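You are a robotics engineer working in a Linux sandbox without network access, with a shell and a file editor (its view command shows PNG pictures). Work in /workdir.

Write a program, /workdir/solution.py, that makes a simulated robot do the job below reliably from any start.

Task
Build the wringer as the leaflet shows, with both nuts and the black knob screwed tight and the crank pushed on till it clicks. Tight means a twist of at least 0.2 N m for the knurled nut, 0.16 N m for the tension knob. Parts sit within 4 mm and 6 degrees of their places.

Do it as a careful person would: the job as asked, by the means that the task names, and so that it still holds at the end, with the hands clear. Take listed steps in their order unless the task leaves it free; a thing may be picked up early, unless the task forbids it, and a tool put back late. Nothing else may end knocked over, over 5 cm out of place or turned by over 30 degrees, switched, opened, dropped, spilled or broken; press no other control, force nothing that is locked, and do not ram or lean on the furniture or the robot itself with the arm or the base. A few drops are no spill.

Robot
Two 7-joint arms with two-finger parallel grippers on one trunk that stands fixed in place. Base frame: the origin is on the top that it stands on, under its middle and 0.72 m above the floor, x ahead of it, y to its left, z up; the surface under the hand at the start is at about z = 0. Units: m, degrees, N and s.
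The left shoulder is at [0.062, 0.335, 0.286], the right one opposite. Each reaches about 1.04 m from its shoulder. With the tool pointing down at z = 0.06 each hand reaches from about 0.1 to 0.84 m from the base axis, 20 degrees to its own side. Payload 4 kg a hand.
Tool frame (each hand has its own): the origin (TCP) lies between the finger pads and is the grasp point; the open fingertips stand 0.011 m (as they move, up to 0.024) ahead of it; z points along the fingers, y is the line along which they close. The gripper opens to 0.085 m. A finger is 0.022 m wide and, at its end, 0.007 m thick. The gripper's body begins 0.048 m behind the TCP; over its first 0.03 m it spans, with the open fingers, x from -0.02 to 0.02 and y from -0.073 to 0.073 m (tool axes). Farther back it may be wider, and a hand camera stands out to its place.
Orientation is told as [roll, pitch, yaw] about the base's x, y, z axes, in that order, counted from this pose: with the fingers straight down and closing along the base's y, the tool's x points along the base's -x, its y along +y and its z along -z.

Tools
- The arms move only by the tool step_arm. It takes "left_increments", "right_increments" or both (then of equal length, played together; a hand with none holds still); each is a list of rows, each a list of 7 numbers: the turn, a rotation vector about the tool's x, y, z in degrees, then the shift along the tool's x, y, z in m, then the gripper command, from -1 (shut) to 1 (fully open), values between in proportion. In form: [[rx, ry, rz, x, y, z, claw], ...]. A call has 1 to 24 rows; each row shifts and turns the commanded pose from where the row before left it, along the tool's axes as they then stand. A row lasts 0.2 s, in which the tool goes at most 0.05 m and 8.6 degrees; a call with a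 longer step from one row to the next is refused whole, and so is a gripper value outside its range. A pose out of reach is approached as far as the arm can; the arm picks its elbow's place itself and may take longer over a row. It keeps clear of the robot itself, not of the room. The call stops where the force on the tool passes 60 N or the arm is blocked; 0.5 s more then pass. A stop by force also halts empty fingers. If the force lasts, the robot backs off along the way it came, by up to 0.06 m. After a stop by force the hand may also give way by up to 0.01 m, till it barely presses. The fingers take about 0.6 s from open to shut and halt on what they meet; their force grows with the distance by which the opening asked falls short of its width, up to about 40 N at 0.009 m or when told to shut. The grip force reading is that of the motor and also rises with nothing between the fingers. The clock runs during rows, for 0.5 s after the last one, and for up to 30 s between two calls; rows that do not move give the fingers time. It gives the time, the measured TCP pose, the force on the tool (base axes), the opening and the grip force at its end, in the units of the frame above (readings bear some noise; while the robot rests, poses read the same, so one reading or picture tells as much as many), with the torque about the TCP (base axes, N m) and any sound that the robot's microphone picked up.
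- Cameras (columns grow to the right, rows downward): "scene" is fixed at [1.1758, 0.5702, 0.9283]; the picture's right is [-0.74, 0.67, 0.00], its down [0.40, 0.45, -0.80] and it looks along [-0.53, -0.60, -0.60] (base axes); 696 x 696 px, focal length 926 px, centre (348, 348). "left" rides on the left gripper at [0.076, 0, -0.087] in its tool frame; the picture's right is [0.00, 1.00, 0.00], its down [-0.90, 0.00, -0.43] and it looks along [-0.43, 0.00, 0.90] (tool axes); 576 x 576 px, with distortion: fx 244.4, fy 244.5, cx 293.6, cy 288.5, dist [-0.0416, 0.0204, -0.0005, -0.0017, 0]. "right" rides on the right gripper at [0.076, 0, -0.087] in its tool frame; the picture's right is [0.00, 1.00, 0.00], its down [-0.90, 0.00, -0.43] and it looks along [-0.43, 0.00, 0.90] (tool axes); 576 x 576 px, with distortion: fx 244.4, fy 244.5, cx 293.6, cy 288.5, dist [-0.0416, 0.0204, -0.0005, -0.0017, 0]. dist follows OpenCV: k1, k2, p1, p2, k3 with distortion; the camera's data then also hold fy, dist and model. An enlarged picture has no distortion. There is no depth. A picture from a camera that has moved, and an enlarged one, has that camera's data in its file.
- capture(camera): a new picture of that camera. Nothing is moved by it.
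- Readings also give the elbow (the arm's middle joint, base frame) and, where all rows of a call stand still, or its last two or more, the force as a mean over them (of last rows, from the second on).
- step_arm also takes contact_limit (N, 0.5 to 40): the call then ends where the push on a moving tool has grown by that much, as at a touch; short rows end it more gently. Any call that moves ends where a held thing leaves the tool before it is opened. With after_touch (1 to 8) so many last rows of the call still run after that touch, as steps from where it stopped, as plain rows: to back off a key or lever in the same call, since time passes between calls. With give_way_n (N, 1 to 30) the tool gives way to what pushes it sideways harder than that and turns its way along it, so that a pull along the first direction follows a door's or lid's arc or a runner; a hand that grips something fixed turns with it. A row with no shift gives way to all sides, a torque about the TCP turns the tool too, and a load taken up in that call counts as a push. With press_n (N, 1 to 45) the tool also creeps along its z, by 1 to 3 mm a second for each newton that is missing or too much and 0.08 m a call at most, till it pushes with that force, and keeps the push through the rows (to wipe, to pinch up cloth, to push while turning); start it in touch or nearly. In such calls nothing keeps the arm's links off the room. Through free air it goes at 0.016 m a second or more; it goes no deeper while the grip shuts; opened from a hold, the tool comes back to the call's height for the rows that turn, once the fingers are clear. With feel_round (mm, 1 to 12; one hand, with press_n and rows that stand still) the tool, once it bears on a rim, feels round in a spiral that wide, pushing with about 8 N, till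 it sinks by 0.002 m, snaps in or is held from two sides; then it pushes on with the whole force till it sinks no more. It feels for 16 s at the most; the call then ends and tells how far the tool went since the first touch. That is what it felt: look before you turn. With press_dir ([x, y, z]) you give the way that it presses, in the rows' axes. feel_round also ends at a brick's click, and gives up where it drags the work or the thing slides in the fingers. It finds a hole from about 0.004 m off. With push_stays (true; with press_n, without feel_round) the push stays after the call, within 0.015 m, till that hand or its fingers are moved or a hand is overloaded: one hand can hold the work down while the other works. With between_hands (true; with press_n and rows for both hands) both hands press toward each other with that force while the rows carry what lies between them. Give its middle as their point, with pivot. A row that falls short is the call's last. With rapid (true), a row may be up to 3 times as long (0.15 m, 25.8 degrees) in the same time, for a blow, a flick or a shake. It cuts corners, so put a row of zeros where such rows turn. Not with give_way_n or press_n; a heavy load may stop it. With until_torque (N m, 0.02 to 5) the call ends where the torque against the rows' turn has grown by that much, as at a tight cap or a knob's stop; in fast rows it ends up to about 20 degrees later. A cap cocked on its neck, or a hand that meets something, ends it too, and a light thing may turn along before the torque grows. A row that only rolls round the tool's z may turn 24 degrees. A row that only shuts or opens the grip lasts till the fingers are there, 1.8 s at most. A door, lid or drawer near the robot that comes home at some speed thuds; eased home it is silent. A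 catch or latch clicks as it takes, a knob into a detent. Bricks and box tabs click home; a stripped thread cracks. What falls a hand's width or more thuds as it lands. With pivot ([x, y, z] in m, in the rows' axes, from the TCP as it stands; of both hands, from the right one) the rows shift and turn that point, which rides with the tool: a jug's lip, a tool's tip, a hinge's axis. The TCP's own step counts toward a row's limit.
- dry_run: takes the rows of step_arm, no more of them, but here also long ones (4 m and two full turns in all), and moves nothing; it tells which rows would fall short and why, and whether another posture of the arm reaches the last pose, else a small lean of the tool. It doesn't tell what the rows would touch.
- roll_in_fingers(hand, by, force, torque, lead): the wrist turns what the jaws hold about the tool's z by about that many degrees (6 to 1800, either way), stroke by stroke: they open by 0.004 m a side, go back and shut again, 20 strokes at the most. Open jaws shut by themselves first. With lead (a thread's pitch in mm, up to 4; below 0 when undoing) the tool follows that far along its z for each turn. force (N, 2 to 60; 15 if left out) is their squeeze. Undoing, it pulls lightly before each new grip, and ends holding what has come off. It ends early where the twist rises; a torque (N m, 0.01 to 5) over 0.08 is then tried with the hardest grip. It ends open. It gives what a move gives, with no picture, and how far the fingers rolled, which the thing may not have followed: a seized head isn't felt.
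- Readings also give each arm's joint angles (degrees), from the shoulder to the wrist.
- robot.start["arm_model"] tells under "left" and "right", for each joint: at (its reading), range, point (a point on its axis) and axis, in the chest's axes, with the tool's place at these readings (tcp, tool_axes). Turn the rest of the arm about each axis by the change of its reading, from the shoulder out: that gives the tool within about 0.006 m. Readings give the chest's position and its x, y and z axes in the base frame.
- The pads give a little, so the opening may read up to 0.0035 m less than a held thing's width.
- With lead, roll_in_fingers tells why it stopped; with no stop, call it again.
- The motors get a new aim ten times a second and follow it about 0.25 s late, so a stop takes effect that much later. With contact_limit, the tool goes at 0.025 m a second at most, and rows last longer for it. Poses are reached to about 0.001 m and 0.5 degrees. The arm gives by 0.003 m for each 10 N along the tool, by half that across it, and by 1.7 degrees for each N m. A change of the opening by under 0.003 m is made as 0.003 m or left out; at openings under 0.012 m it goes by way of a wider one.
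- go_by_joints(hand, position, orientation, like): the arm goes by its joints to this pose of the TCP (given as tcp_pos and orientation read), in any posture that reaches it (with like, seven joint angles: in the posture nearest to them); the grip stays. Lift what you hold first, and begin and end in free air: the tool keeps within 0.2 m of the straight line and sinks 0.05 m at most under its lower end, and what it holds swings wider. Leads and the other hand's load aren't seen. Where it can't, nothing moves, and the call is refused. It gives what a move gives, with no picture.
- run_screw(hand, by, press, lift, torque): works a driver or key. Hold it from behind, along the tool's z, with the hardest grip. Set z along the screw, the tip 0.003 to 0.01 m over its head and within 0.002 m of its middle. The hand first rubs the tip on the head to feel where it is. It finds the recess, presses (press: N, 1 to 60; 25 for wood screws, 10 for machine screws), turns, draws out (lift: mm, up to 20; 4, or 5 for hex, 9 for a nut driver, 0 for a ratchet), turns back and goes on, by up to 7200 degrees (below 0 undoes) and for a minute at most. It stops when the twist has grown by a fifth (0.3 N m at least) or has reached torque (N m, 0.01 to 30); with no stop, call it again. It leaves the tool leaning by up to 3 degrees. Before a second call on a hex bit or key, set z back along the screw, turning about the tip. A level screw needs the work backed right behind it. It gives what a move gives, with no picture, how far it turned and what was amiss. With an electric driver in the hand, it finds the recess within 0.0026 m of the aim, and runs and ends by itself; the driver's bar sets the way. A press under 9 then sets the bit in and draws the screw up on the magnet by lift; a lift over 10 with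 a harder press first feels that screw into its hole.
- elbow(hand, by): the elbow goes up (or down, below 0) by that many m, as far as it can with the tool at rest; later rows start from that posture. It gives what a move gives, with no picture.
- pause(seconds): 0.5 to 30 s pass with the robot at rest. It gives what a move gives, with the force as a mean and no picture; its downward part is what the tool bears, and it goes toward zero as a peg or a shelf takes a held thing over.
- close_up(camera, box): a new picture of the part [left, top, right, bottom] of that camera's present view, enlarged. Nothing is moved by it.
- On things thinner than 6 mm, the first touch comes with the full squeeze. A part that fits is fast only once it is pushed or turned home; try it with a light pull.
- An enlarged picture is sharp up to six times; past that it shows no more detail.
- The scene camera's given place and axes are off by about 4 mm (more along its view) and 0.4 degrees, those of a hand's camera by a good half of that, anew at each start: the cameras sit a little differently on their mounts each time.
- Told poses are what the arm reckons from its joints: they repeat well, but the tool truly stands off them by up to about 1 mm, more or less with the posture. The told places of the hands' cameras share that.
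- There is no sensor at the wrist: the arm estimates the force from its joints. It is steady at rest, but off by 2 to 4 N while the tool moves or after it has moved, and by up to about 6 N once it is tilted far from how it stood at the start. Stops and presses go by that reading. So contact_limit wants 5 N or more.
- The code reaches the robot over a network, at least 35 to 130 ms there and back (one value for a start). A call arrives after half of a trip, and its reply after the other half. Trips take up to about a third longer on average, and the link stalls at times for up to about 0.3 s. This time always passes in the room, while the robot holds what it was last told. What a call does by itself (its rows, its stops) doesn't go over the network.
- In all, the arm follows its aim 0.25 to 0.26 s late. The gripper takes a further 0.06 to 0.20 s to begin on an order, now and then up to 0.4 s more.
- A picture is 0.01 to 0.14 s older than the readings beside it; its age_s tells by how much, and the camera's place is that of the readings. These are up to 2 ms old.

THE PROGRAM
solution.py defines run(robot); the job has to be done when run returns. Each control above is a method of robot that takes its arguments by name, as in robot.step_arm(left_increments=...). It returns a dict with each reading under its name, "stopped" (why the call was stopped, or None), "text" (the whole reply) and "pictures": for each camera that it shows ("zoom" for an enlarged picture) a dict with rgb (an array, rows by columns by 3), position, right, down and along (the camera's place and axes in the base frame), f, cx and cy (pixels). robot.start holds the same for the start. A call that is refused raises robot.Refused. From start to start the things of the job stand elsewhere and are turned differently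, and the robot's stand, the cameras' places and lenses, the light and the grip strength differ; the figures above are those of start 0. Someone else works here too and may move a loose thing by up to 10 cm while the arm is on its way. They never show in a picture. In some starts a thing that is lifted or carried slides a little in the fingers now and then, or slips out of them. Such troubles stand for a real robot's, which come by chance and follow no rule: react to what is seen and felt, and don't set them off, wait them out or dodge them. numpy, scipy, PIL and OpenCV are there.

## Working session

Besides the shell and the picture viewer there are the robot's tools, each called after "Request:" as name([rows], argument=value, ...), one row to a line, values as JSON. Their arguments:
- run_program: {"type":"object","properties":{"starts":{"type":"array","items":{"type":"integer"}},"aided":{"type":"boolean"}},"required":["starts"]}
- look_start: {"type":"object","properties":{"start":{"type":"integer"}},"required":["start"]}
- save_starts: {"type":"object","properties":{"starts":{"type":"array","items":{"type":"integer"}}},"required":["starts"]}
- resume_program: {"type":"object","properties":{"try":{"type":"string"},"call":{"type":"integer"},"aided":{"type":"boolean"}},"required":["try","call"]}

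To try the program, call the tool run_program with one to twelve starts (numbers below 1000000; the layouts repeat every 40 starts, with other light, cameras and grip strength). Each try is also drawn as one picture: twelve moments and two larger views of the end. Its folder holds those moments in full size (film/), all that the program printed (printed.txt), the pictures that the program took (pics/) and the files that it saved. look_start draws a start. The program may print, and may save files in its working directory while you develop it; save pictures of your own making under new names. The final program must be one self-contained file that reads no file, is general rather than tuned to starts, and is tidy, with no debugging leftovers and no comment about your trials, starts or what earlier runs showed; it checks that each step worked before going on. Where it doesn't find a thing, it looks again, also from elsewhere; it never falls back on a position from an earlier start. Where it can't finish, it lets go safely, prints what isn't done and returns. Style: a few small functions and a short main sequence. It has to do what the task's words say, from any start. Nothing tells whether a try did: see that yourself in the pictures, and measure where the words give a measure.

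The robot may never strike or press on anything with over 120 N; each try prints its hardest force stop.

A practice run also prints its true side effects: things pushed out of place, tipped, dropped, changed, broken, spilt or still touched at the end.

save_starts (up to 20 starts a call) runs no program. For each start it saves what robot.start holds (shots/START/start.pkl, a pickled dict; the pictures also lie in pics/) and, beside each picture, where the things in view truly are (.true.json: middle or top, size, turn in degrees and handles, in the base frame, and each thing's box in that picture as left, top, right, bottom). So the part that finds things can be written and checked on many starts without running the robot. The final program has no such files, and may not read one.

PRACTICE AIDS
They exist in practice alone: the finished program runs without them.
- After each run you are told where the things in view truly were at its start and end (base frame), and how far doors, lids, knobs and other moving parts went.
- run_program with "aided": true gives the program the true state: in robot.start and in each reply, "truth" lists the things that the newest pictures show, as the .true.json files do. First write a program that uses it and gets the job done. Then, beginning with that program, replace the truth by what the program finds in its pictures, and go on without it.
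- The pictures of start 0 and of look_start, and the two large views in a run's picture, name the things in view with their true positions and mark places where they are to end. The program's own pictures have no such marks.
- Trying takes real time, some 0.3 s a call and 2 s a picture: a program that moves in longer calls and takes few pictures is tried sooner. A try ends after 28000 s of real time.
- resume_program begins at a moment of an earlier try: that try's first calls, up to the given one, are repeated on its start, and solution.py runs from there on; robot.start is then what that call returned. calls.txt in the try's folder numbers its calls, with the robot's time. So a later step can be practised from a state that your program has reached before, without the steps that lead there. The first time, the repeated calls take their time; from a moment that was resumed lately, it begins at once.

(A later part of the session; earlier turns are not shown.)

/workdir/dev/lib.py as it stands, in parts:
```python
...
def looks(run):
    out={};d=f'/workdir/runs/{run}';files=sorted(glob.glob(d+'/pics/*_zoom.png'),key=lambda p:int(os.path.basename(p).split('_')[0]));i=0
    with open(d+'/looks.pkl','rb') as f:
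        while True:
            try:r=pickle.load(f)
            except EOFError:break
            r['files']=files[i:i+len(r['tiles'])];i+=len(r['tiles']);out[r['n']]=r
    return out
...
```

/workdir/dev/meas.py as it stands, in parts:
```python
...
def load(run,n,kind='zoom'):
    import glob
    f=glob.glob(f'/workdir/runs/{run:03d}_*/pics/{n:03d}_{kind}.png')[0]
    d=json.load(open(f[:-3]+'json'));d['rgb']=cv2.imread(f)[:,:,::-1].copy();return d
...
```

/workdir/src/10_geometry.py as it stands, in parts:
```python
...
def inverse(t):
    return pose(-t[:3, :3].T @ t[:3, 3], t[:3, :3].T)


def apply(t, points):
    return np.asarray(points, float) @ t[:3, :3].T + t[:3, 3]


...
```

Request:
run_program(starts=[17,18,20,21,22,23,24,26,27,28], aided=true)

```text
start 17: the program ran to its end; ended at 1384 s after 528 calls; force stops 0; side effects: none; picture: runs/022_start17/film.png
truly, at the start (base frame, m): drip pan middle [0.286, 0.011, 0.021], turned -2.0 degrees; drive roller middle [0.491, -0.371, 0.03], turned 180.0 degrees; pressure roller middle [0.564, -0.38, 0.03], turned 180.0 degrees; bearing fork middle [0.409, -0.151, 0.039], turned 116.0 degrees; pressure block middle [0.469, -0.176, 0.032], turned -124.0 degrees; rubber buffer middle [0.555, -0.19, 0.017], turned -175.0 degrees; bearing fork middle [0.482, -0.109, 0.039], turned -18.0 degrees; pressure block middle [0.539, -0.133, 0.032], turned 179.0 degrees; rubber buffer middle [0.606, -0.149, 0.012], turned -101.0 degrees; pressure bar middle [0.435, -0.595, 0.021], turned 180.0 degrees; bridge plate middle [0.407, -0.766, 0.024], turned -10.0 degrees; feed board middle [0.435, -0.673, 0.021], turned 180.0 degrees; knurled nut middle [0.539, -0.058, 0.017], turned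 180.0 degrees; knurled nut middle [0.603, -0.078, 0.011], turned -138.0 degrees; tension knob middle [0.504, 0.012, 0.027], turned 33.0 degrees; crank middle [0.311, -0.094, 0.049], turned -180.0 degrees
truly, at the end (base frame, m): drip pan middle [0.35, -0.381, 0.037], turned -90.0 degrees; drive roller middle [0.349, -0.373, 0.094], turned 180.0 degrees; pressure roller middle [0.35, -0.381, 0.135], turned 180.0 degrees; bearing fork middle [0.35, -0.506, 0.109], turned 90.0 degrees; pressure block middle [0.349, -0.505, 0.164], turned -90.0 degrees; rubber buffer middle [0.349, -0.505, 0.171], turned 165.0 degrees; bearing fork middle [0.35, -0.256, 0.109], turned -90.0 degrees; pressure block middle [0.349, -0.256, 0.164], turned 90.0 degrees; rubber buffer middle [0.349, -0.256, 0.171], turned -82.0 degrees; pressure bar middle [0.349, -0.381, 0.183], turned 90.0 degrees; bridge plate middle [0.349, -0.381, 0.206], turned -90.0 degrees; feed board middle [0.411, -0.381, 0.105], turned 90.0 degrees; knurled nut middle [0.372, -0.506, 0.22], turned 105.0 degrees; knurled nut middle [0.327, -0.255, 0.22], turned -111.0 degrees; tension knob middle [0.349, -0.381, 0.212], turned -29.0 degrees; crank middle [0.35, -0.2, 0.065], turned -179.0 degrees
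Trying again: the fingers did not close on the part.
Trying again: the buffer is no longer where it was.
Trying again: the knob is no longer where it was.

start 18: the program ran to its end; ended at 2337 s after 1643 calls; force stops 0; side effects: none; picture: runs/022_start18/film.png
truly, at the start (base frame, m): drip pan middle [0.481, 0.107, 0.02], turned -179.0 degrees; drive roller middle [0.541, -0.321, 0.03], turned 180.0 degrees; pressure roller middle [0.614, -0.33, 0.03], turned 180.0 degrees; bearing fork middle [0.434, -0.147, 0.039], turned -81.0 degrees; pressure block middle [0.594, -0.084, 0.032], turned 173.0 degrees; rubber buffer middle [0.628, -0.144, 0.017], turned 73.0 degrees; bearing fork middle [0.431, -0.067, 0.039], turned 125.0 degrees; pressure block middle [0.517, -0.071, 0.032], turned 62.0 degrees; rubber buffer middle [0.368, -0.123, 0.017], turned 142.0 degrees; pressure bar middle [0.485, -0.545, 0.021], turned 180.0 degrees; bridge plate middle [0.513, -0.718, 0.024], turned -168.0 degrees; feed board middle [0.485, -0.623, 0.021], turned 180.0 degrees; knurled nut middle [0.474, 0.042, 0.017], turned -140.0 degrees; knurled nut middle [0.611, -0.012, 0.017], turned -139.0 degrees; tension knob middle [0.627, 0.097, 0.027], turned 109.0 degrees; crank middle [0.361, -0.044, 0.049], turned -180.0 degrees
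truly, at the end (base frame, m): drip pan middle [0.401, -0.331, 0.037], turned 90.0 degrees; drive roller middle [0.4, -0.321, 0.094], turned 180.0 degrees; pressure roller middle [0.399, -0.33, 0.135], turned 180.0 degrees; bearing fork middle [0.4, -0.205, 0.109], turned -90.0 degrees; pressure block middle [0.4, -0.455, 0.164], turned 90.0 degrees; rubber buffer middle [0.401, -0.455, 0.171], turned 57.0 degrees; bearing fork middle [0.4, -0.455, 0.109], turned 90.0 degrees; pressure block middle [0.401, -0.205, 0.164], turned 90.0 degrees; rubber buffer middle [0.401, -0.205, 0.171], turned 79.0 degrees; pressure bar middle [0.4, -0.328, 0.183], turned 90.0 degrees; bridge plate middle [0.401, -0.33, 0.206], turned -90.0 degrees; feed board middle [0.485, -0.623, 0.021], turned 180.0 degrees; knurled nut middle [0.377, -0.205, 0.22], turned 175.0 degrees; knurled nut middle [0.423, -0.455, 0.22], turned 158.0 degrees; tension knob middle [-0.012, 2.773, -0.702], turned 100.0 degrees; crank middle [0.361, -0.044, 0.049], turned -180.0 degrees
Trying again: the knob is no longer where it was.
Trying again: there is no way to grip the knob.
Trying again: there is no way to grip the knob.
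Trying again: there is no way to grip the knob.
Trying again: there is no way to grip the knob.
Trying again: there is no way to grip the knob.
Trying again: there is no way to grip the knob.
Trying again: the knob is no longer where it was.
Trying again: there is no way to grip the knob.
Trying again: there is no way to grip the knob.
Trying again: there is no way to grip the knob.
Trying again: there is no way to grip the knob.
Stopped: the knob could not be fitted. Not done: knob, feed board, crank.

start 20: the program ran to its end; ended at 1384 s after 502 calls; force stops 0; side effects: none; picture: runs/022_start20/film.png
truly, at the start (base frame, m): drip pan middle [0.42, 0.054, 0.02], turned 180.0 degrees; drive roller middle [0.491, -0.371, 0.03], turned 180.0 degrees; pressure roller middle [0.564, -0.38, 0.03], turned 180.0 degrees; bearing fork middle [0.58, -0.136, 0.039], turned 81.0 degrees; pressure block middle [0.436, -0.169, 0.032], turned 110.0 degrees; rubber buffer middle [0.592, -0.189, 0.017], turned -11.0 degrees; bearing fork middle [0.488, -0.098, 0.039], turned 76.0 degrees; pressure block middle [0.387, -0.194, 0.032], turned -175.0 degrees; rubber buffer middle [0.338, -0.163, 0.017], turned -26.0 degrees; pressure bar middle [0.435, -0.595, 0.021], turned 180.0 degrees; bridge plate middle [0.402, -0.819, 0.018], turned -155.0 degrees; feed board middle [0.435, -0.673, 0.021], turned 180.0 degrees; knurled nut middle [0.591, -0.077, 0.017], turned 153.0 degrees; knurled nut middle [0.536, -0.034, 0.017], turned -77.0 degrees; tension knob middle [0.442, -0.012, 0.026], turned -73.0 degrees; crank middle [0.311, -0.094, 0.049], turned -180.0 degrees
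truly, at the end (base frame, m): drip pan middle [0.351, -0.381, 0.037], turned 90.0 degrees; drive roller middle [0.35, -0.373, 0.094], turned 180.0 degrees; pressure roller middle [0.349, -0.38, 0.135], turned 180.0 degrees; bearing fork middle [0.349, -0.506, 0.109], turned 90.0 degrees; pressure block middle [0.349, -0.506, 0.164], turned 90.0 degrees; rubber buffer middle [0.349, -0.506, 0.171], turned -60.0 degrees; bearing fork middle [0.35, -0.255, 0.109], turned 90.0 degrees; pressure block middle [0.35, -0.255, 0.164], turned 90.0 degrees; rubber buffer middle [0.351, -0.255, 0.171], turned -2.0 degrees; bridge plate middle [0.35, -0.38, 0.206], turned 90.0 degrees; feed board middle [0.411, -0.381, 0.105], turned 90.0 degrees; knurled nut middle [0.327, -0.255, 0.22], turned 129.0 degrees; knurled nut middle [0.373, -0.505, 0.22], turned -151.0 degrees; tension knob middle [0.35, -0.38, 0.212], turned 17.0 degrees; crank middle [0.351, -0.2, 0.065], turned -174.0 degrees; wringer frame middle [0.362, -0.38, 0.117], turned 90.0 degrees
Trying again: the knob is no longer where it was.

start 21: the program ran to its end; ended at 1375 s after 490 calls; force stops 0; side effects: none; picture: runs/022_start21/film.png
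truly, at the start (base frame, m): drip pan middle [0.42, 0.047, 0.021], turned -36.0 degrees; drive roller middle [0.541, -0.371, 0.03], turned 180.0 degrees; pressure roller middle [0.614, -0.38, 0.03], turned 180.0 degrees; bearing fork middle [0.38, -0.184, 0.039], turned 22.0 degrees; pressure block middle [0.53, -0.17, 0.032], turned 90.0 degrees; rubber buffer middle [0.47, -0.187, 0.017], turned -53.0 degrees; bearing fork middle [0.409, -0.124, 0.039], turned -149.0 degrees; pressure block middle [0.53, -0.115, 0.032], turned 90.0 degrees; rubber buffer middle [0.602, -0.21, 0.017], turned -91.0 degrees; pressure bar middle [0.485, -0.595, 0.021], turned -180.0 degrees; bridge plate middle [0.53, -0.824, 0.021], turned 40.0 degrees; feed board middle [0.485, -0.673, 0.021], turned -180.0 degrees; knurled nut middle [0.551, 0.036, 0.017], turned 43.0 degrees; knurled nut middle [0.655, -0.013, 0.011], turned 0.0 degrees; tension knob middle [0.553, -0.055, 0.036], turned 90.0 degrees; crank middle [0.361, -0.094, 0.049], turned -180.0 degrees
truly, at the end (base frame, m): drip pan middle [0.401, -0.381, 0.037], turned -90.0 degrees; drive roller middle [0.4, -0.373, 0.094], turned 180.0 degrees; pressure roller middle [0.401, -0.382, 0.135], turned 180.0 degrees; bearing fork middle [0.401, -0.256, 0.109], turned -90.0 degrees; pressure block middle [0.4, -0.506, 0.164], turned 90.0 degrees; rubber buffer middle [0.4, -0.506, 0.171], turned -85.0 degrees; bearing fork middle [0.4, -0.506, 0.109], turned 90.0 degrees; pressure block middle [0.4, -0.256, 0.164], turned 90.0 degrees; rubber buffer middle [0.4, -0.256, 0.171], turned -104.0 degrees; pressure bar middle [0.398, -0.382, 0.183], turned 90.0 degrees; bridge plate middle [0.401, -0.38, 0.206], turned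 -90.0 degrees; feed board middle [0.461, -0.381, 0.105], turned 90.0 degrees; knurled nut middle [0.423, -0.505, 0.22], turned -39.0 degrees; knurled nut middle [0.377, -0.255, 0.22], turned -88.0 degrees; tension knob middle [0.401, -0.38, 0.212], turned 76.0 degrees; crank middle [0.401, -0.2, 0.065], turned -2.0 degrees

start 22: the program ran to its end; ended at 1437 s after 552 calls; force stops 0; side effects: none; picture: runs/022_start22/film.png
truly, at the start (base frame, m): drip pan middle [0.344, 0.039, 0.021], turned 152.0 degrees; drive roller middle [0.491, -0.371, 0.03], turned 180.0 degrees; pressure roller middle [0.564, -0.38, 0.03], turned 180.0 degrees; bearing fork middle [0.338, -0.18, 0.039], turned 178.0 degrees; pressure block middle [0.485, -0.16, 0.032], turned -90.0 degrees; rubber buffer middle [0.56, -0.175, 0.017], turned 90.0 degrees; bearing fork middle [0.514, -0.113, 0.039], turned 89.0 degrees; pressure block middle [0.458, -0.11, 0.032], turned 94.0 degrees; rubber buffer middle [0.56, -0.12, 0.017], turned 90.0 degrees; pressure bar middle [0.435, -0.595, 0.021], turned 180.0 degrees; bridge plate middle [0.435, -0.765, 0.024], turned 180.0 degrees; feed board middle [0.435, -0.673, 0.021], turned 180.0 degrees; knurled nut middle [0.606, 0.048, 0.009], turned 26.0 degrees; knurled nut middle [0.572, -0.069, 0.017], turned -140.0 degrees; tension knob middle [0.484, 0.01, 0.027], turned -139.0 degrees; crank middle [0.311, -0.094, 0.049], turned -180.0 degrees
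truly, at the end (base frame, m): drip pan middle [0.35, -0.38, 0.037], turned 90.0 degrees; drive roller middle [0.35, -0.373, 0.094], turned 180.0 degrees; pressure roller middle [0.349, -0.381, 0.135], turned 0.0 degrees; bearing fork middle [0.35, -0.256, 0.109], turned 90.0 degrees; pressure block middle [0.35, -0.506, 0.164], turned -90.0 degrees; rubber buffer middle [0.351, -0.256, 0.171], turned 73.0 degrees; bearing fork middle [0.349, -0.506, 0.109], turned 90.0 degrees; pressure block middle [0.35, -0.256, 0.164], turned 90.0 degrees; rubber buffer middle [0.349, -0.506, 0.171], turned 67.0 degrees; pressure bar middle [0.351, -0.38, 0.183], turned 90.0 degrees; bridge plate middle [0.35, -0.38, 0.206], turned 90.0 degrees; feed board middle [0.411, -0.38, 0.105], turned 90.0 degrees; knurled nut middle [0.327, -0.255, 0.22], turned 130.0 degrees; knurled nut middle [0.372, -0.505, 0.22], turned 148.0 degrees; tension knob middle [0.35, -0.38, 0.212], turned 28.0 degrees; crank middle [0.351, -0.2, 0.065], turned -176.0 degrees
Trying again: the fingers did not close on the part.
Trying again: the nut is no longer where it was.
Trying again: the knob is no longer where it was.

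start 23: the program ran to its end; ended at 1255 s after 481 calls; force stops 0; side effects: none; picture: runs/022_start23/film.png
truly, at the start (base frame, m): drip pan middle [0.398, 0.121, 0.021], turned 163.0 degrees; drive roller middle [0.541, -0.271, 0.03], turned 180.0 degrees; pressure roller middle [0.614, -0.28, 0.03], turned 180.0 degrees; bearing fork middle [0.45, -0.065, 0.039], turned 90.0 degrees; pressure block middle [0.538, -0.039, 0.032], turned 180.0 degrees; rubber buffer middle [0.632, -0.096, 0.017], turned 42.0 degrees; bearing fork middle [0.42, 0.004, 0.039], turned 82.0 degrees; pressure block middle [0.494, -0.019, 0.032], turned -7.0 degrees; rubber buffer middle [0.592, -0.045, 0.017], turned -45.0 degrees; pressure bar middle [0.485, -0.495, 0.021], turned 180.0 degrees; bridge plate middle [0.485, -0.665, 0.024], turned -180.0 degrees; feed board middle [0.485, -0.573, 0.021], turned 180.0 degrees; knurled nut middle [0.625, 0.042, 0.017], turned 81.0 degrees; knurled nut middle [0.581, 0.147, 0.017], turned 152.0 degrees; tension knob middle [0.553, 0.045, 0.036], turned 90.0 degrees; crank middle [0.361, 0.006, 0.049], turned -180.0 degrees
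truly, at the end (base frame, m): drip pan middle [0.4, -0.281, 0.037], turned 90.0 degrees; drive roller middle [0.4, -0.273, 0.094], turned 180.0 degrees; pressure roller middle [0.399, -0.282, 0.135], turned 0.0 degrees; bearing fork middle [0.4, -0.406, 0.109], turned 90.0 degrees; pressure block middle [0.4, -0.406, 0.164], turned 90.0 degrees; rubber buffer middle [0.401, -0.155, 0.171], turned 38.0 degrees; bearing fork middle [0.4, -0.156, 0.109], turned 90.0 degrees; pressure block middle [0.4, -0.155, 0.164], turned -90.0 degrees; rubber buffer middle [0.401, -0.406, 0.171], turned -60.0 degrees; pressure bar middle [0.401, -0.281, 0.183], turned 90.0 degrees; bridge plate middle [0.4, -0.28, 0.206], turned 90.0 degrees; feed board middle [0.461, -0.28, 0.105], turned -90.0 degrees; knurled nut middle [0.377, -0.155, 0.22], turned 53.0 degrees; knurled nut middle [0.423, -0.405, 0.22], turned 71.0 degrees; tension knob middle [0.4, -0.28, 0.212], turned 45.0 degrees; crank middle [0.401, -0.1, 0.065], turned -178.0 degrees
Trying again: the fingers did not close on the part.
Trying again: the buffer is no longer where it was.

start 24: the program ran to its end; ended at 1263 s after 464 calls; force stops 0; side effects: none; picture: runs/022_start24/film.png
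truly, at the start (base frame, m): drip pan middle [0.328, 0.022, 0.021], turned 178.0 degrees; drive roller middle [0.541, -0.371, 0.03], turned 180.0 degrees; pressure roller middle [0.614, -0.38, 0.03], turned 180.0 degrees; bearing fork middle [0.396, -0.179, 0.039], turned 44.0 degrees; pressure block middle [0.531, -0.179, 0.032], turned -148.0 degrees; rubber buffer middle [0.639, -0.208, 0.017], turned -35.0 degrees; bearing fork middle [0.47, -0.122, 0.039], turned 28.0 degrees; pressure block middle [0.468, -0.195, 0.032], turned -69.0 degrees; rubber buffer middle [0.61, -0.12, 0.017], turned 90.0 degrees; pressure bar middle [0.485, -0.595, 0.021], turned 180.0 degrees; bridge plate middle [0.485, -0.765, 0.024], turned -180.0 degrees; feed board middle [0.485, -0.673, 0.021], turned 180.0 degrees; knurled nut middle [0.636, 0.046, 0.017], turned 10.0 degrees; knurled nut middle [0.587, 0.06, 0.009], turned -101.0 degrees; tension knob middle [0.553, -0.055, 0.036], turned 90.0 degrees; crank middle [0.361, -0.094, 0.049], turned -180.0 degrees
truly, at the end (base frame, m): drip pan middle [0.4, -0.381, 0.037], turned 90.0 degrees; drive roller middle [0.4, -0.373, 0.094], turned 180.0 degrees; pressure roller middle [0.401, -0.381, 0.135], turned 180.0 degrees; bearing fork middle [0.4, -0.506, 0.109], turned 90.0 degrees; pressure block middle [0.4, -0.506, 0.164], turned -90.0 degrees; rubber buffer middle [0.399, -0.255, 0.171], turned -73.0 degrees; bearing fork middle [0.4, -0.256, 0.109], turned 90.0 degrees; pressure block middle [0.4, -0.256, 0.164], turned -90.0 degrees; rubber buffer middle [0.4, -0.506, 0.171], turned 67.0 degrees; pressure bar middle [0.398, -0.382, 0.183], turned 90.0 degrees; bridge plate middle [0.4, -0.38, 0.206], turned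 90.0 degrees; feed board middle [0.461, -0.381, 0.105], turned 90.0 degrees; knurled nut middle [0.423, -0.505, 0.22], turned -40.0 degrees; knurled nut middle [0.377, -0.255, 0.22], turned -138.0 degrees; tension knob middle [0.4, -0.38, 0.212], turned 76.0 degrees; crank middle [0.401, -0.2, 0.065], turned -3.0 degrees

start 26: the program ran to its end; ended at 1387 s after 545 calls; force stops 0; side effects: none; picture: runs/022_start26/film.png
truly, at the start (base frame, m): drip pan middle [0.247, 0.056, 0.02], turned -5.0 degrees; drive roller middle [0.441, -0.371, 0.03], turned 180.0 degrees; pressure roller middle [0.514, -0.38, 0.03], turned 180.0 degrees; bearing fork middle [0.499, -0.096, 0.039], turned -7.0 degrees; pressure block middle [0.444, -0.134, 0.032], turned 178.0 degrees; rubber buffer middle [0.563, -0.138, 0.01], turned -91.0 degrees; bearing fork middle [0.323, -0.119, 0.039], turned 58.0 degrees; pressure block middle [0.388, -0.105, 0.032], turned -63.0 degrees; rubber buffer middle [0.537, -0.195, 0.017], turned 148.0 degrees; pressure bar middle [0.385, -0.595, 0.021], turned 180.0 degrees; bridge plate middle [0.385, -0.765, 0.024], turned 180.0 degrees; feed board middle [0.385, -0.673, 0.021], turned 180.0 degrees; knurled nut middle [0.326, -0.053, 0.017], turned 91.0 degrees; knurled nut middle [0.538, -0.069, 0.017], turned -180.0 degrees; tension knob middle [0.401, 0.009, 0.026], turned 45.0 degrees; crank middle [0.261, -0.094, 0.049], turned -180.0 degrees
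truly, at the end (base frame, m): drip pan middle [0.3, -0.381, 0.037], turned -90.0 degrees; drive roller middle [0.3, -0.373, 0.094], turned 180.0 degrees; pressure roller middle [0.301, -0.38, 0.135], turned 180.0 degrees; bearing fork middle [0.3, -0.506, 0.109], turned -90.0 degrees; pressure block middle [0.3, -0.256, 0.164], turned 90.0 degrees; rubber buffer middle [0.299, -0.256, 0.171], turned -45.0 degrees; bearing fork middle [0.3, -0.255, 0.109], turned 90.0 degrees; pressure block middle [0.299, -0.506, 0.164], turned -90.0 degrees; rubber buffer middle [0.299, -0.506, 0.171], turned 131.0 degrees; pressure bar middle [0.299, -0.382, 0.183], turned 90.0 degrees; bridge plate middle [0.301, -0.38, 0.206], turned 90.0 degrees; feed board middle [0.361, -0.381, 0.105], turned 90.0 degrees; knurled nut middle [0.323, -0.505, 0.22], turned -6.0 degrees; knurled nut middle [0.277, -0.255, 0.22], turned 154.0 degrees; tension knob middle [0.301, -0.38, 0.212], turned -12.0 degrees; crank middle [0.3, -0.2, 0.065], turned -179.0 degrees
Trying again: the knob is no longer where it was.

start 27: the program ran to its end; ended at 1385 s after 519 calls; force stops 0; side effects: none; picture: runs/022_start27/film.png
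truly, at the start (base frame, m): drip pan middle [0.3, 0.076, 0.021], turned -17.0 degrees; drive roller middle [0.491, -0.321, 0.03], turned 180.0 degrees; pressure roller middle [0.564, -0.33, 0.03], turned 180.0 degrees; bearing fork middle [0.309, -0.132, 0.039], turned -15.0 degrees; pressure block middle [0.535, -0.121, 0.032], turned -118.0 degrees; rubber buffer middle [0.349, -0.103, 0.017], turned -87.0 degrees; bearing fork middle [0.368, -0.157, 0.039], turned -94.0 degrees; pressure block middle [0.48, -0.065, 0.032], turned 90.0 degrees; rubber buffer middle [0.434, -0.105, 0.017], turned 168.0 degrees; pressure bar middle [0.435, -0.545, 0.021], turned 180.0 degrees; bridge plate middle [0.41, -0.762, 0.021], turned 21.0 degrees; feed board middle [0.435, -0.623, 0.021], turned 180.0 degrees; knurled nut middle [0.538, 0.099, 0.017], turned -8.0 degrees; knurled nut middle [0.607, -0.106, 0.009], turned 92.0 degrees; tension knob middle [0.531, -0.002, 0.027], turned 80.0 degrees; crank middle [0.311, -0.044, 0.049], turned -180.0 degrees
truly, at the end (base frame, m): drip pan middle [0.351, -0.331, 0.037], turned -90.0 degrees; drive roller middle [0.349, -0.323, 0.094], turned 180.0 degrees; pressure roller middle [0.35, -0.33, 0.135], turned 0.0 degrees; bearing fork middle [0.349, -0.456, 0.109], turned -90.0 degrees; pressure block middle [0.35, -0.205, 0.164], turned -90.0 degrees; rubber buffer middle [0.35, -0.205, 0.171], turned -70.0 degrees; bearing fork middle [0.35, -0.205, 0.109], turned -90.0 degrees; pressure block middle [0.35, -0.456, 0.164], turned 90.0 degrees; rubber buffer middle [0.349, -0.456, 0.171], turned 135.0 degrees; pressure bar middle [0.351, -0.331, 0.183], turned 90.0 degrees; bridge plate middle [0.349, -0.33, 0.206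], turned -90.0 degrees; feed board middle [0.411, -0.331, 0.105], turned 90.0 degrees; knurled nut middle [0.327, -0.205, 0.22], turned -81.0 degrees; knurled nut middle [0.373, -0.455, 0.22], turned 62.0 degrees; tension knob middle [0.349, -0.33, 0.212], turned 17.0 degrees; crank middle [0.35, -0.15, 0.065], turned -178.0 degrees
Trying again: the fingers did not close on the part.
Trying again: the knob is no longer where it was.

start 28: the program ran to its end; ended at 1337 s after 495 calls; force stops 0; side effects: none; picture: runs/022_start28/film.png
truly, at the start (base frame, m): drip pan middle [0.385, 0.055, 0.021], turned 180.0 degrees; drive roller middle [0.491, -0.321, 0.03], turned 180.0 degrees; pressure roller middle [0.564, -0.33, 0.03], turned 180.0 degrees; bearing fork middle [0.366, -0.122, 0.039], turned -118.0 degrees; pressure block middle [0.521, -0.12, 0.032], turned 119.0 degrees; rubber buffer middle [0.592, -0.16, 0.017], turned -30.0 degrees; bearing fork middle [0.447, -0.083, 0.039], turned 152.0 degrees; pressure block middle [0.59, -0.099, 0.032], turned -172.0 degrees; rubber buffer middle [0.306, -0.15, 0.017], turned 176.0 degrees; pressure bar middle [0.435, -0.545, 0.021], turned 180.0 degrees; bridge plate middle [0.435, -0.715, 0.024], turned 180.0 degrees; feed board middle [0.435, -0.623, 0.021], turned 180.0 degrees; knurled nut middle [0.453, -0.009, 0.017], turned -124.0 degrees; knurled nut middle [0.379, -0.012, 0.017], turned -147.0 degrees; tension knob middle [0.552, -0.033, 0.027], turned 73.0 degrees; crank middle [0.311, -0.044, 0.049], turned -180.0 degrees
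truly, at the end (base frame, m): drip pan middle [0.35, -0.33, 0.037], turned 90.0 degrees; drive roller middle [0.349, -0.323, 0.094], turned 180.0 degrees; pressure roller middle [0.35, -0.332, 0.135], turned 0.0 degrees; bearing fork middle [0.35, -0.205, 0.109], turned -90.0 degrees; pressure block middle [0.35, -0.456, 0.164], turned 90.0 degrees; rubber buffer middle [0.35, -0.456, 0.171], turned -55.0 degrees; bearing fork middle [0.349, -0.456, 0.109], turned 90.0 degrees; pressure block middle [0.351, -0.206, 0.164], turned 90.0 degrees; rubber buffer middle [0.351, -0.206, 0.171], turned 93.0 degrees; pressure bar middle [0.352, -0.331, 0.183], turned 90.0 degrees; bridge plate middle [0.35, -0.33, 0.206], turned 90.0 degrees; feed board middle [0.411, -0.33, 0.105], turned 90.0 degrees; knurled nut middle [0.327, -0.205, 0.22], turned -150.0 degrees; knurled nut middle [0.373, -0.455, 0.22], turned 132.0 degrees; tension knob middle [0.35, -0.33, 0.212], turned 17.0 degrees; crank middle [0.35, -0.15, 0.065], turned -1.0 degrees
Trying again: the knob is no longer where it was.
```

View /workdir/runs/022_start18/film.png

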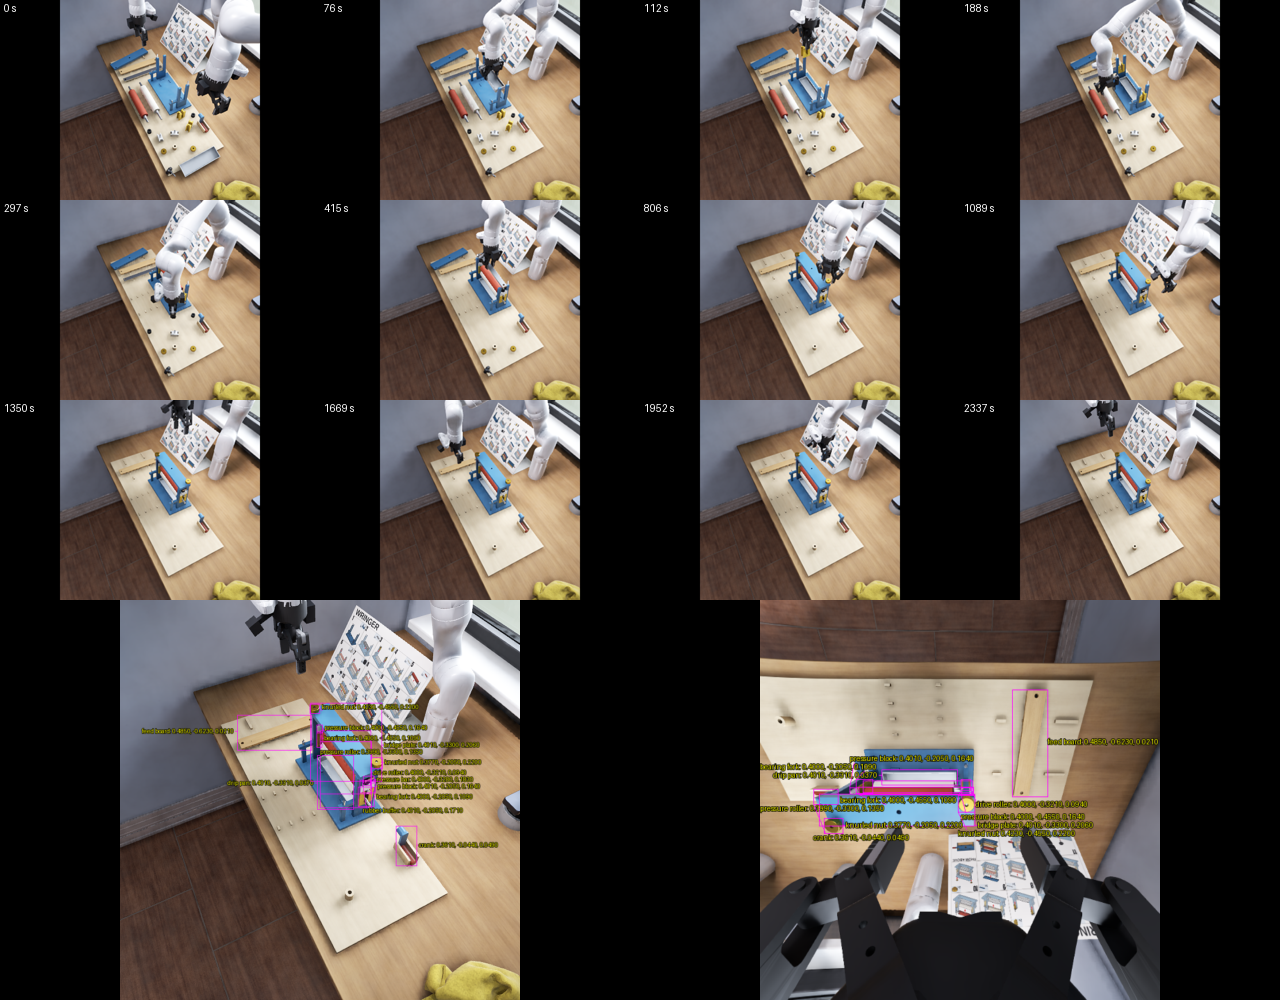

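```bash
cd /workdir; grep -n 'knob' runs/022_start18/log.txt | head -3 | cut -c1-200; sed -n '/STEP 13/,$p' runs/022_start18/log.txt | head -30 | cut -c1-220; echo ...; grep -v '^   \[\|^   look' runs/022_start18/log.txt | sed -n '/STEP 13/,$p' | grep -v 'knob none' | cut -c1-170 | head -40; grep -c HEARD runs/022_start18/log.txt; grep HEARD runs/022_start18/log.txt | cut -c1-260; python3 - <<'EOF'
exec(open('/workdir/dev/lib.py').read())
L=looks('022_start18');last=None
for n,r in L.items():
    t=[x for x in r['truth'] if x['name']=='tension knob']
    s=(t[0]['centre'],t[0]['tilt']) if t else None
    if s!=last:print(n,r['tag'],r['tiles'][0]['call'],s);last=s
EOF
```

```text
28:  find (1.6s) knob 0.72/56 [618.4 117.4  27.1] [103.8  90.   37.5] err[ 0.6 -0.7  0.1] tilt 90.0/90
472:== STEP 13 knob call 365 wall 1496 cpu 35
473:  choose (0.1s) knob cost 12.0 seats True w 38 open 55 lean 45/45 part [618.4 117.4  27.1] [103.8  90.   37.5] goal [  0.    0.  196.5] [ 0.  0. 45.]
== STEP 13 knob call 365 wall 1496 cpu 35
  choose (0.1s) knob cost 12.0 seats True w 38 open 55 lean 45/45 part [618.4 117.4  27.1] [103.8  90.   37.5] goal [  0.    0.  196.5] [ 0.  0. 45.]
   [366] 957.0 step_ r [24] p[553.6 -68.1 189.5] o[-24.1, 23.9, -114.1] F[1.2, 0.2, -1.3] w70.4 j[ -4  47 -28  72 -14  69  59]   
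   [367] 959.6 step_ r [10] p[613.5 -21.4 113. ] o[0.0, 44.9, -66.3] F[3.0, -0.6, 0.3] w70.4 j[ -5  69 -41  55  -7  71 102]   
   look #62 inspect f=1231 calls 368..
   [369] 961.9 step_ r [7] p[658.3  26.4  89.2] o[0.0, 44.9, -66.3] F[1.9, -0.9, -1.0] w70.4 j[  4  78 -39  33  -7  80  99]   
   look #63 inspect f=1109 calls 370..
    shaken 0.09->0.21/48
  find (1.4s) knob none
  inspect MISHAP: the knob is no longer where it was
   [371] 970.4 step_ r [24] p[581.2  41.6 322.3] o[-9.5, 1.4, 179.1] F[1.0, -1.4, -0.5] w85.2 j[ 31  44  -3  39  -5  91 -34]   
   look #64 look_for f=741 calls 372..
   [376] 973.2 step_ r [8] p[515.6 128.8 308.6] o[6.2, 12.9, -178.8] F[1.4, 0.1, -0.8] w85.2 j[ 53  48   6  34  10  94 -48]   
   look #65 look_for f=825 calls 377..
  find (3.0s) knob none
   [381] 980.7 step_ r [16] p[ 333.  -284.2  399.4] o[14.2, 4.8, -178.0] F[2.3, -1.2, -0.8] w85.2 j[ 38  -6  10  97  16  91 -26]   
   look #66 look_for f=714 calls 382..
   [386] 983.7 step_ r [9] p[ 334.1 -377.   398.9] o[-14.1, 5.0, 178.2] F[2.3, -1.6, -1.4] w85.2 j[ 30 -10  46  98  -7  88  15]   
   look #67 look_for f=717 calls 387..
  find (1.5s) knob none
   [391] 989.3 step_ r [14] p[467.5 -35.  325.2] o[-7.8, -1.0, 179.0] F[1.5, -1.8, -1.0] w85.2 j[ 47  25  25  74 -18  82 -23]   
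   look #68 look_for f=561 calls 392..
   [396] 992.1 step_ r [8] p[399.4  50.1 310.3] o[7.8, 11.1, -178.5] F[-0.6, -0.5, -0.8] w85.2 j[ 72  29  28  72   0  80 -47]   
   look #69 look_for f=658 calls 397..
  find (2.6s) knob none
   [401] 998.6 step_ r [13] p[ 423.9 -278.4  318.5] o[9.9, 5.1, -178.3] F[2.2, -1.1, -0.5] w85.2 j[ 48   6  35 100   7  72 -14]   
   look #70 look_for f=613 calls 402..
   [406] 1001.6 step_ r [8] p[ 422.3 -384.8  317.4] o[-9.8, 5.0, 178.6] F[0.9, -1.1, -2.0] w85.2 j[ 15   7  37 100 -16  74  25]   
   look #71 look_for f=605 calls 407..
  find (3.2s) knob none
...
== STEP 13 knob call 365 wall 1496 cpu 35
  choose (0.1s) knob cost 12.0 seats True w 38 open 55 lean 45/45 part [618.4 117.4  27.1] [103.8  90.   37.5] goal [  0.    0.  196.5] [ 0.  0. 45.]
    shaken 0.09->0.21/48
  inspect MISHAP: the knob is no longer where it was
  find (3.2s) knob 0.53/32 [ 155.  -672.7   16. ] [ -94.5   64.2 -130. ] err[  185.6 -3459.2   717.2] tilt 92.0/90
  look_for (58.9s) 
  choose MISHAP: there is no way to grip the knob
  find (3.0s) knob 0.71/10 [353.6 -62.7  45.1] [-171.    -8.5   -3.3] err[  369.1 -2832.3   724.7] tilt 167.7/90
  look_for (25.1s) 
  choose MISHAP: there is no way to grip the knob
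  find (3.9s) knob 0.56/24 [ 361.6 -407.6   68.6] [-156.8  -47.6  -30.2] err[  391.6 -3180.6   756.4] tilt 128.3/90
  look_for (38.2s) 
  choose MISHAP: there is no way to grip the knob
  find (4.0s) knob 0.60/15 [ 408.2 -648.8   13.7] [  90.2   78.8 -176.2] err[  418.7 -3398.8   715.7] tilt 90.0/90
  look_for (49.0s) 
  choose MISHAP: there is no way to grip the knob
  find (3.3s) knob 0.51/45 [ 163.6 -646.6   41.7] [-161.3   65.4 -127. ] err[  193.4 -3408.2   734.7] tilt 113.2/90
  look_for (3.6s) 
  choose MISHAP: there is no way to grip the knob
  find (2.4s) knob 0.55/32 [ 168.4 -669.2   33.3] [161.3  55.8  95.8] err[  189.5 -3459.4   723. ] tilt 122.1/90
  look_for (52.9s) 
  choose MISHAP: there is no way to grip the knob
  find (3.9s) knob 0.72/10 [ 421.9 -587.2   34.1] [ 112.7  -90.  -112.5] err[  410.9 -3360.2   736.1] tilt 90.0/90
  look_for (37.2s) 
  choose (0.4s) knob cost 24.3 seats False w 38 open 55 lean 0/0 part [ 421.9 -587.2   34.1] [ 112.7  -90.  -112.5] goal [ 32.5 369.2  25.3] [ 10.7 -90.  109.3]
    shaken 0.06->0.12/41
  inspect MISHAP: the knob is no longer where it was
  find (3.7s) knob 0.66/13 [ 409.7 -648.7   13.3] [-60.6  74.5  45.4] err[  415.1 -3399.8   718.3] tilt 82.5/90
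  look_for (48.5s) 
  choose MISHAP: there is no way to grip the knob
  find (3.9s) knob 0.56/41 [ 161.3 -549.7   10.7] [  91.8   83.6 -177. ] err[  172.8 -3299.7   712.6] tilt 90.2/90
  look_for (4.3s) 
  choose MISHAP: there is no way to grip the knob
  find (3.9s) knob 0.62/12 [ 400.6 -634.1   22.1] [ 109.9  -67.2 -113.2] err[  389.8 -3405.2   721.1] tilt 97.6/90
  look_for (47.4s) 
  choose MISHAP: there is no way to grip the knob
  find (2.7s) knob 0.58/31 [ 185.2 -669.7   42.1] [-173.9   42.9  115.7] err[  201.8 -3457.8   727.4] tilt 136.7/90
  look_for (57.8s) 
  choose MISHAP: there is no way to grip the knob
END wall 3380 cpu 468
1
   [329] 571.8 roll_ r {'by': 1800, 'lead': 1, 'torque': 0.32} p[ 423.3 -455.2  246.2] o[-0.7, -0.6, -5.4] F[1.7, -1.5, -0.7] w39.2 j[   9   15   35  104   -9   64 -157]  HEARD thud fingers rolled: 890.0 | strokes: 6
1 take_stock 5 ([0.627, 0.097, 0.027], 90)
10 sight 56 ([0.629, 0.098, 0.027], 90)
11 seen_near 65 ([0.63, 0.098, 0.027], 90)
14 sight 81 ([0.63, 0.097, 0.027], 90)
15 seen_near 88 ([0.63, 0.096, 0.027], 90)
18 sight 100 ([0.631, 0.095, 0.027], 90)
19 seen_near 107 ([0.631, 0.094, 0.027], 90)
23 seen_near 135 ([0.632, 0.093, 0.027], 90)
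27 seen_near 166 ([0.632, 0.092, 0.027], 90)
31 seen_near 191 ([0.632, 0.091, 0.027], 90)
35 seen_near 211 ([0.633, 0.09, 0.027], 90)
42 sight 240 ([0.633, 0.089, 0.027], 90)
46 sight 264 ([0.634, 0.088, 0.027], 90)
47 seen_near 274 ([0.635, 0.086, 0.027], 90)
54 sight 318 ([0.635, 0.085, 0.027], 90)
56 seen_near 335 ([-0.012, 2.773, -0.702], 90)
```

```bash
cd /workdir && cat > dev/creep.py <<'EOF'
exec(open('/workdir/dev/lib.py').read())
for d in sorted(sum((glob.glob('/workdir/runs/'+a) for a in sys.argv[1:]),[])):
    run=os.path.basename(d);L=looks(run);log=open(d+'/log.txt').read()
    times={int(m[1]):float(m[2]) for m in re.finditer(r'\[(\d+)\] ([\d.]+) ',log)};tt=lambda c:times[max(k for k in times if k<=c)]
    tr=[];axis=None
    for n,r in L.items():
        if r['load'] and r['load'][0]=='knob':break
        t=[x for x in r['truth'] if x['name']=='tension knob']
        if t:tr.append((tt(r['tiles'][0]['call']),*(np.array(t[0]['centre'])*1000),t[0]['tilt']))
        k=[a for nm,a in r['state']['loose'] if nm=='knob']
        if k and axis is None:axis=k[0][:3,2];B=r['state']['board']
    a=np.array(tr);p=apply(inverse(B),a[:,1:4]);steps=np.linalg.norm(np.diff(p[:,:2],axis=0),axis=1);dv=a[-1,1:4]-a[0,1:4]
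    print(f'{run:12} tilt {a[0,4]:3.0f}->{a[-1,4]:3.0f} from {p[0]} to {p[-1]} in {a[-1,0]:.0f}s along {dv@axis:5.0f} across {dv@np.cross(Z,axis):5.0f} biggest step {steps.max():.0f} axis {axis[:2]}')
EOF
python3 dev/creep.py '020_*' '021_*' '022_*'
python3 - <<'EOF'
import json,glob,numpy as np
np.set_printoptions(precision=0,suppress=True)
for s in range(40):
    T=[]
    for f in glob.glob(f'/workdir/shots/{s}/pics/*.true.json'):
        t=json.load(open(f));T+=t['things'] if isinstance(t,dict) else t
    d=[x for x in T if x['name']=='drive roller'][0];o=np.array(d['centre'])*1000-(141,9,30)
    k=[x for x in T if x['name']=='tension knob']
    side={(x['name'][-3:],tuple(np.round(np.array(x['centre'])*1000-o)[:2].astype(int).tolist()),x['tilt']) for x in T if x['name'] in('knurled nut','rubber buffer') and 50<x['tilt']<130}
    print(s,np.array(k[0]['centre'])*1000-o if k else None,k and k[0]['tilt'],side or '',end=' | ' if s%2==0 else '\n')
EOF
```

```text
020_start0   tilt  90-> 90 from [180.3 360.7  27. ] to [192.2 304.7  27. ] in 1081s along    57 across     2 biggest step 19 axis [ 0.2 -1. ]
020_start1   tilt  90-> 68 from [190.  327.7  27. ] to [198.  326.7  21. ] in 1062s along     7 across     4 biggest step 9 axis [ 0.8 -0.6]
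020_start12  tilt   0->  0 from [153.5 325.4  36. ] to [153.5 325.4  36. ] in 1089s along     0 across     0 biggest step 0 axis [ 0.  -0.1]
020_start19  tilt  90-> 68 from [ 59.7 359.9  26. ] to [ 48.7 404.   21. ] in 1082s along    45 across     4 biggest step 19 axis [-0.2  1. ]
020_start2   tilt  90-> 68 from [191.8 315.   27. ] to [197.8 342.   21. ] in 940s along     9 across   -26 biggest step 22 axis [-0.9  0.5]
020_start25  tilt  90-> 90 from [186.  290.3  27. ] to [179.3 221.3  27. ] in 1198s along    69 across     2 biggest step 20 axis [-0.1 -1. ]
020_start29  tilt  90-> 90 from [266.  429.1  18. ] to [266.  429.1  18. ] in 1035s along     0 across     0 biggest step 0 axis [-0.5  0.9]
020_start30  tilt  90-> 90 from [254.  310.4  18. ] to [254.  310.4  18. ] in 1022s along     0 across     0 biggest step 0 axis [1.  0.3]
020_start34  tilt  90-> 90 from [200.3 509.3  18. ] to [200.3 509.3  18. ] in 1034s along     0 across     0 biggest step 0 axis [-1.   0.2]
020_start4   tilt  68-> 68 from [243.3 480.3  12. ] to [243.3 480.3  12. ] in 1170s along     0 across     0 biggest step 0 axis [-0.8  0.4]
021_start10  tilt  90-> 90 from [ 78.5 324.5  26. ] to [117.5 337.5  26. ] in 975s along    39 across    14 biggest step 21 axis [ 1. -0.]
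021_start11  tilt  90-> 90 from [227.3 391.4  26. ] to [228.3 392.4  26. ] in 1003s along     1 across     1 biggest step 1 axis [1.  0.3]
021_start13  tilt  90-> 90 from [188.9 365.2  27. ] to [226.9 358.1  26. ] in 1120s along    38 across    -4 biggest step 20 axis [ 1.  -0.1]
021_start14  tilt  90-> 90 from [177.6 416.7  27. ] to [160.6 359.7  27. ] in 980s along    59 across    -3 biggest step 22 axis [-0.2 -1. ]
021_start15  tilt   0->  0 from [154.6 323.   36. ] to [154.6 323.   36. ] in 985s along     0 across     0 biggest step 0 axis [-0. -0.]
021_start16  tilt  90-> 90 from [190.1 378.5  27. ] to [133.1 378.5  27. ] in 988s along    57 across     2 biggest step 20 axis [-1.  0.]
021_start25  tilt  90-> 90 from [186.1 290.1  27. ] to [180.3 226.1  27. ] in 1167s along    64 across     3 biggest step 22 axis [-0.1 -1. ]
021_start29  tilt  90-> 90 from [266.6 428.9  18. ] to [266.6 428.9  18. ] in 1028s along     0 across     0 biggest step 0 axis [-0.5  0.9]
021_start6   tilt  90-> 90 from [248.9 407.   18. ] to [248.9 407.   18. ] in 944s along     0 across     0 biggest step 0 axis [ 0.8 -0.6]
021_start8   tilt  90-> 90 from [158.2 402.8  27. ] to [215.2 398.9  27. ] in 977s along    57 across    -2 biggest step 21 axis [ 1. -0.]
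022_start17  tilt  90-> 90 from [153.9 391.5  27. ] to [106.9 355.5  27. ] in 988s along    59 across     2 biggest step 22 axis [-0.8 -0.6]
022_start18  tilt  90-> 90 from [226.5 427.7  27. ] to [-412.6 3103.7 -702. ] in 2325s along -2707 across   489 biggest step 2765 axis [ 0.4 -0.9]
022_start20  tilt  90-> 90 from [ 91.  368.8  26. ] to [ 34.  365.8  27. ] in 971s along    57 across     3 biggest step 21 axis [-1. -0.]
022_start21  tilt   0->  0 from [152.7 323.5  36. ] to [152.7 323.5  36. ] in 1029s along     0 across     0 biggest step 0 axis [ 0.  -0.1]
022_start22  tilt  90->180 from [134.2 390.4  27. ] to [211.1 478.4  23. ] in 1035s along   115 across    21 biggest step 82 axis [0.8 0.6]
022_start23  tilt   0->  0 from [153.5 324.3  36. ] to [153.5 324.3  36. ] in 922s along     0 across     0 biggest step 0 axis [ 0. -0.]
022_start24  tilt   0->  0 from [154.4 325.5  36. ] to [154.4 325.5  36. ] in 916s along     0 across     0 biggest step 0 axis [-0. -0.]
022_start26  tilt  90-> 90 from [101.7 388.1  26. ] to [ 67.6 348.2  27. ] in 1006s along    52 across     3 biggest step 19 axis [-0.7 -0.7]
022_start27  tilt  90-> 90 from [182.3 329.1  27. ] to [177.4 273.1  27. ] in 1033s along    56 across     2 biggest step 23 axis [-0.1 -1. ]
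022_start28  tilt  90-> 90 from [202.2 297.4  27. ] to [191.3 246.4  27. ] in 992s along    52 across     1 biggest step 20 axis [-0.2 -1. ]
0 [180. 362.  27.] 90 {('nut', (191, 443), 90)} | 1 [191. 327.  27.] 90 
2 [190. 314.  27.] 90  | 3 [ 98. 320.  26.] 90 {('nut', (259, 328), 90)}
4 [243. 479.  12.] 68  | 5 [221. 426.  27.] 90 
6 [248. 407.  18.] 90  | 7 [153. 325.  36.] 0 
8 [159. 402.  27.] 90  | 9 [185. 408.  27.] 90 
10 [ 80. 324.  26.] 90  | 11 [228. 392.  26.] 90 
12 [153. 325.  36.] 0 {('fer', (262, 194), 90)} | 13 [189. 369.  27.] 90 
14 [176. 417.  27.] 90  | 15 [153. 325.  36.] 0 
16 [188. 380.  27.] 90  | 17 [154. 392.  27.] 90 
18 [227. 427.  27.] 90  | 19 [ 59. 360.  26.] 90 
20 [ 92. 368.  26.] 90  | 21 [153. 325.  36.] 0 
22 [134. 390.  27.] 90  | 23 [153. 325.  36.] 0 
24 [153. 325.  36.] 0  | 25 [186. 291.  27.] 90 {('fer', (263, 214), 90)}
26 [101. 389.  26.] 90 {('fer', (263, 242), 90)} | 27 [181. 328.  27.] 90 
28 [202. 297.  27.] 90  | 29 [265. 429.  18.] 90 
30 [256. 310.  18.] 90 {('fer', (266, 230), 90)} | 31 [153. 325.  36.] 0 
32 [136. 295.  27.] 90  | 33 [153. 325.  36.] 0 
34 [199. 510.  18.] 90  | 35 [153. 325.  36.] 0 {('nut', (260, 409), 90)}
36 [ 83. 311.  26.] 90  | 37 [ 64. 290.  26.] 90 
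38 [153. 325.  36.] 0  | 39 [105. 391.  27.] 90 
```

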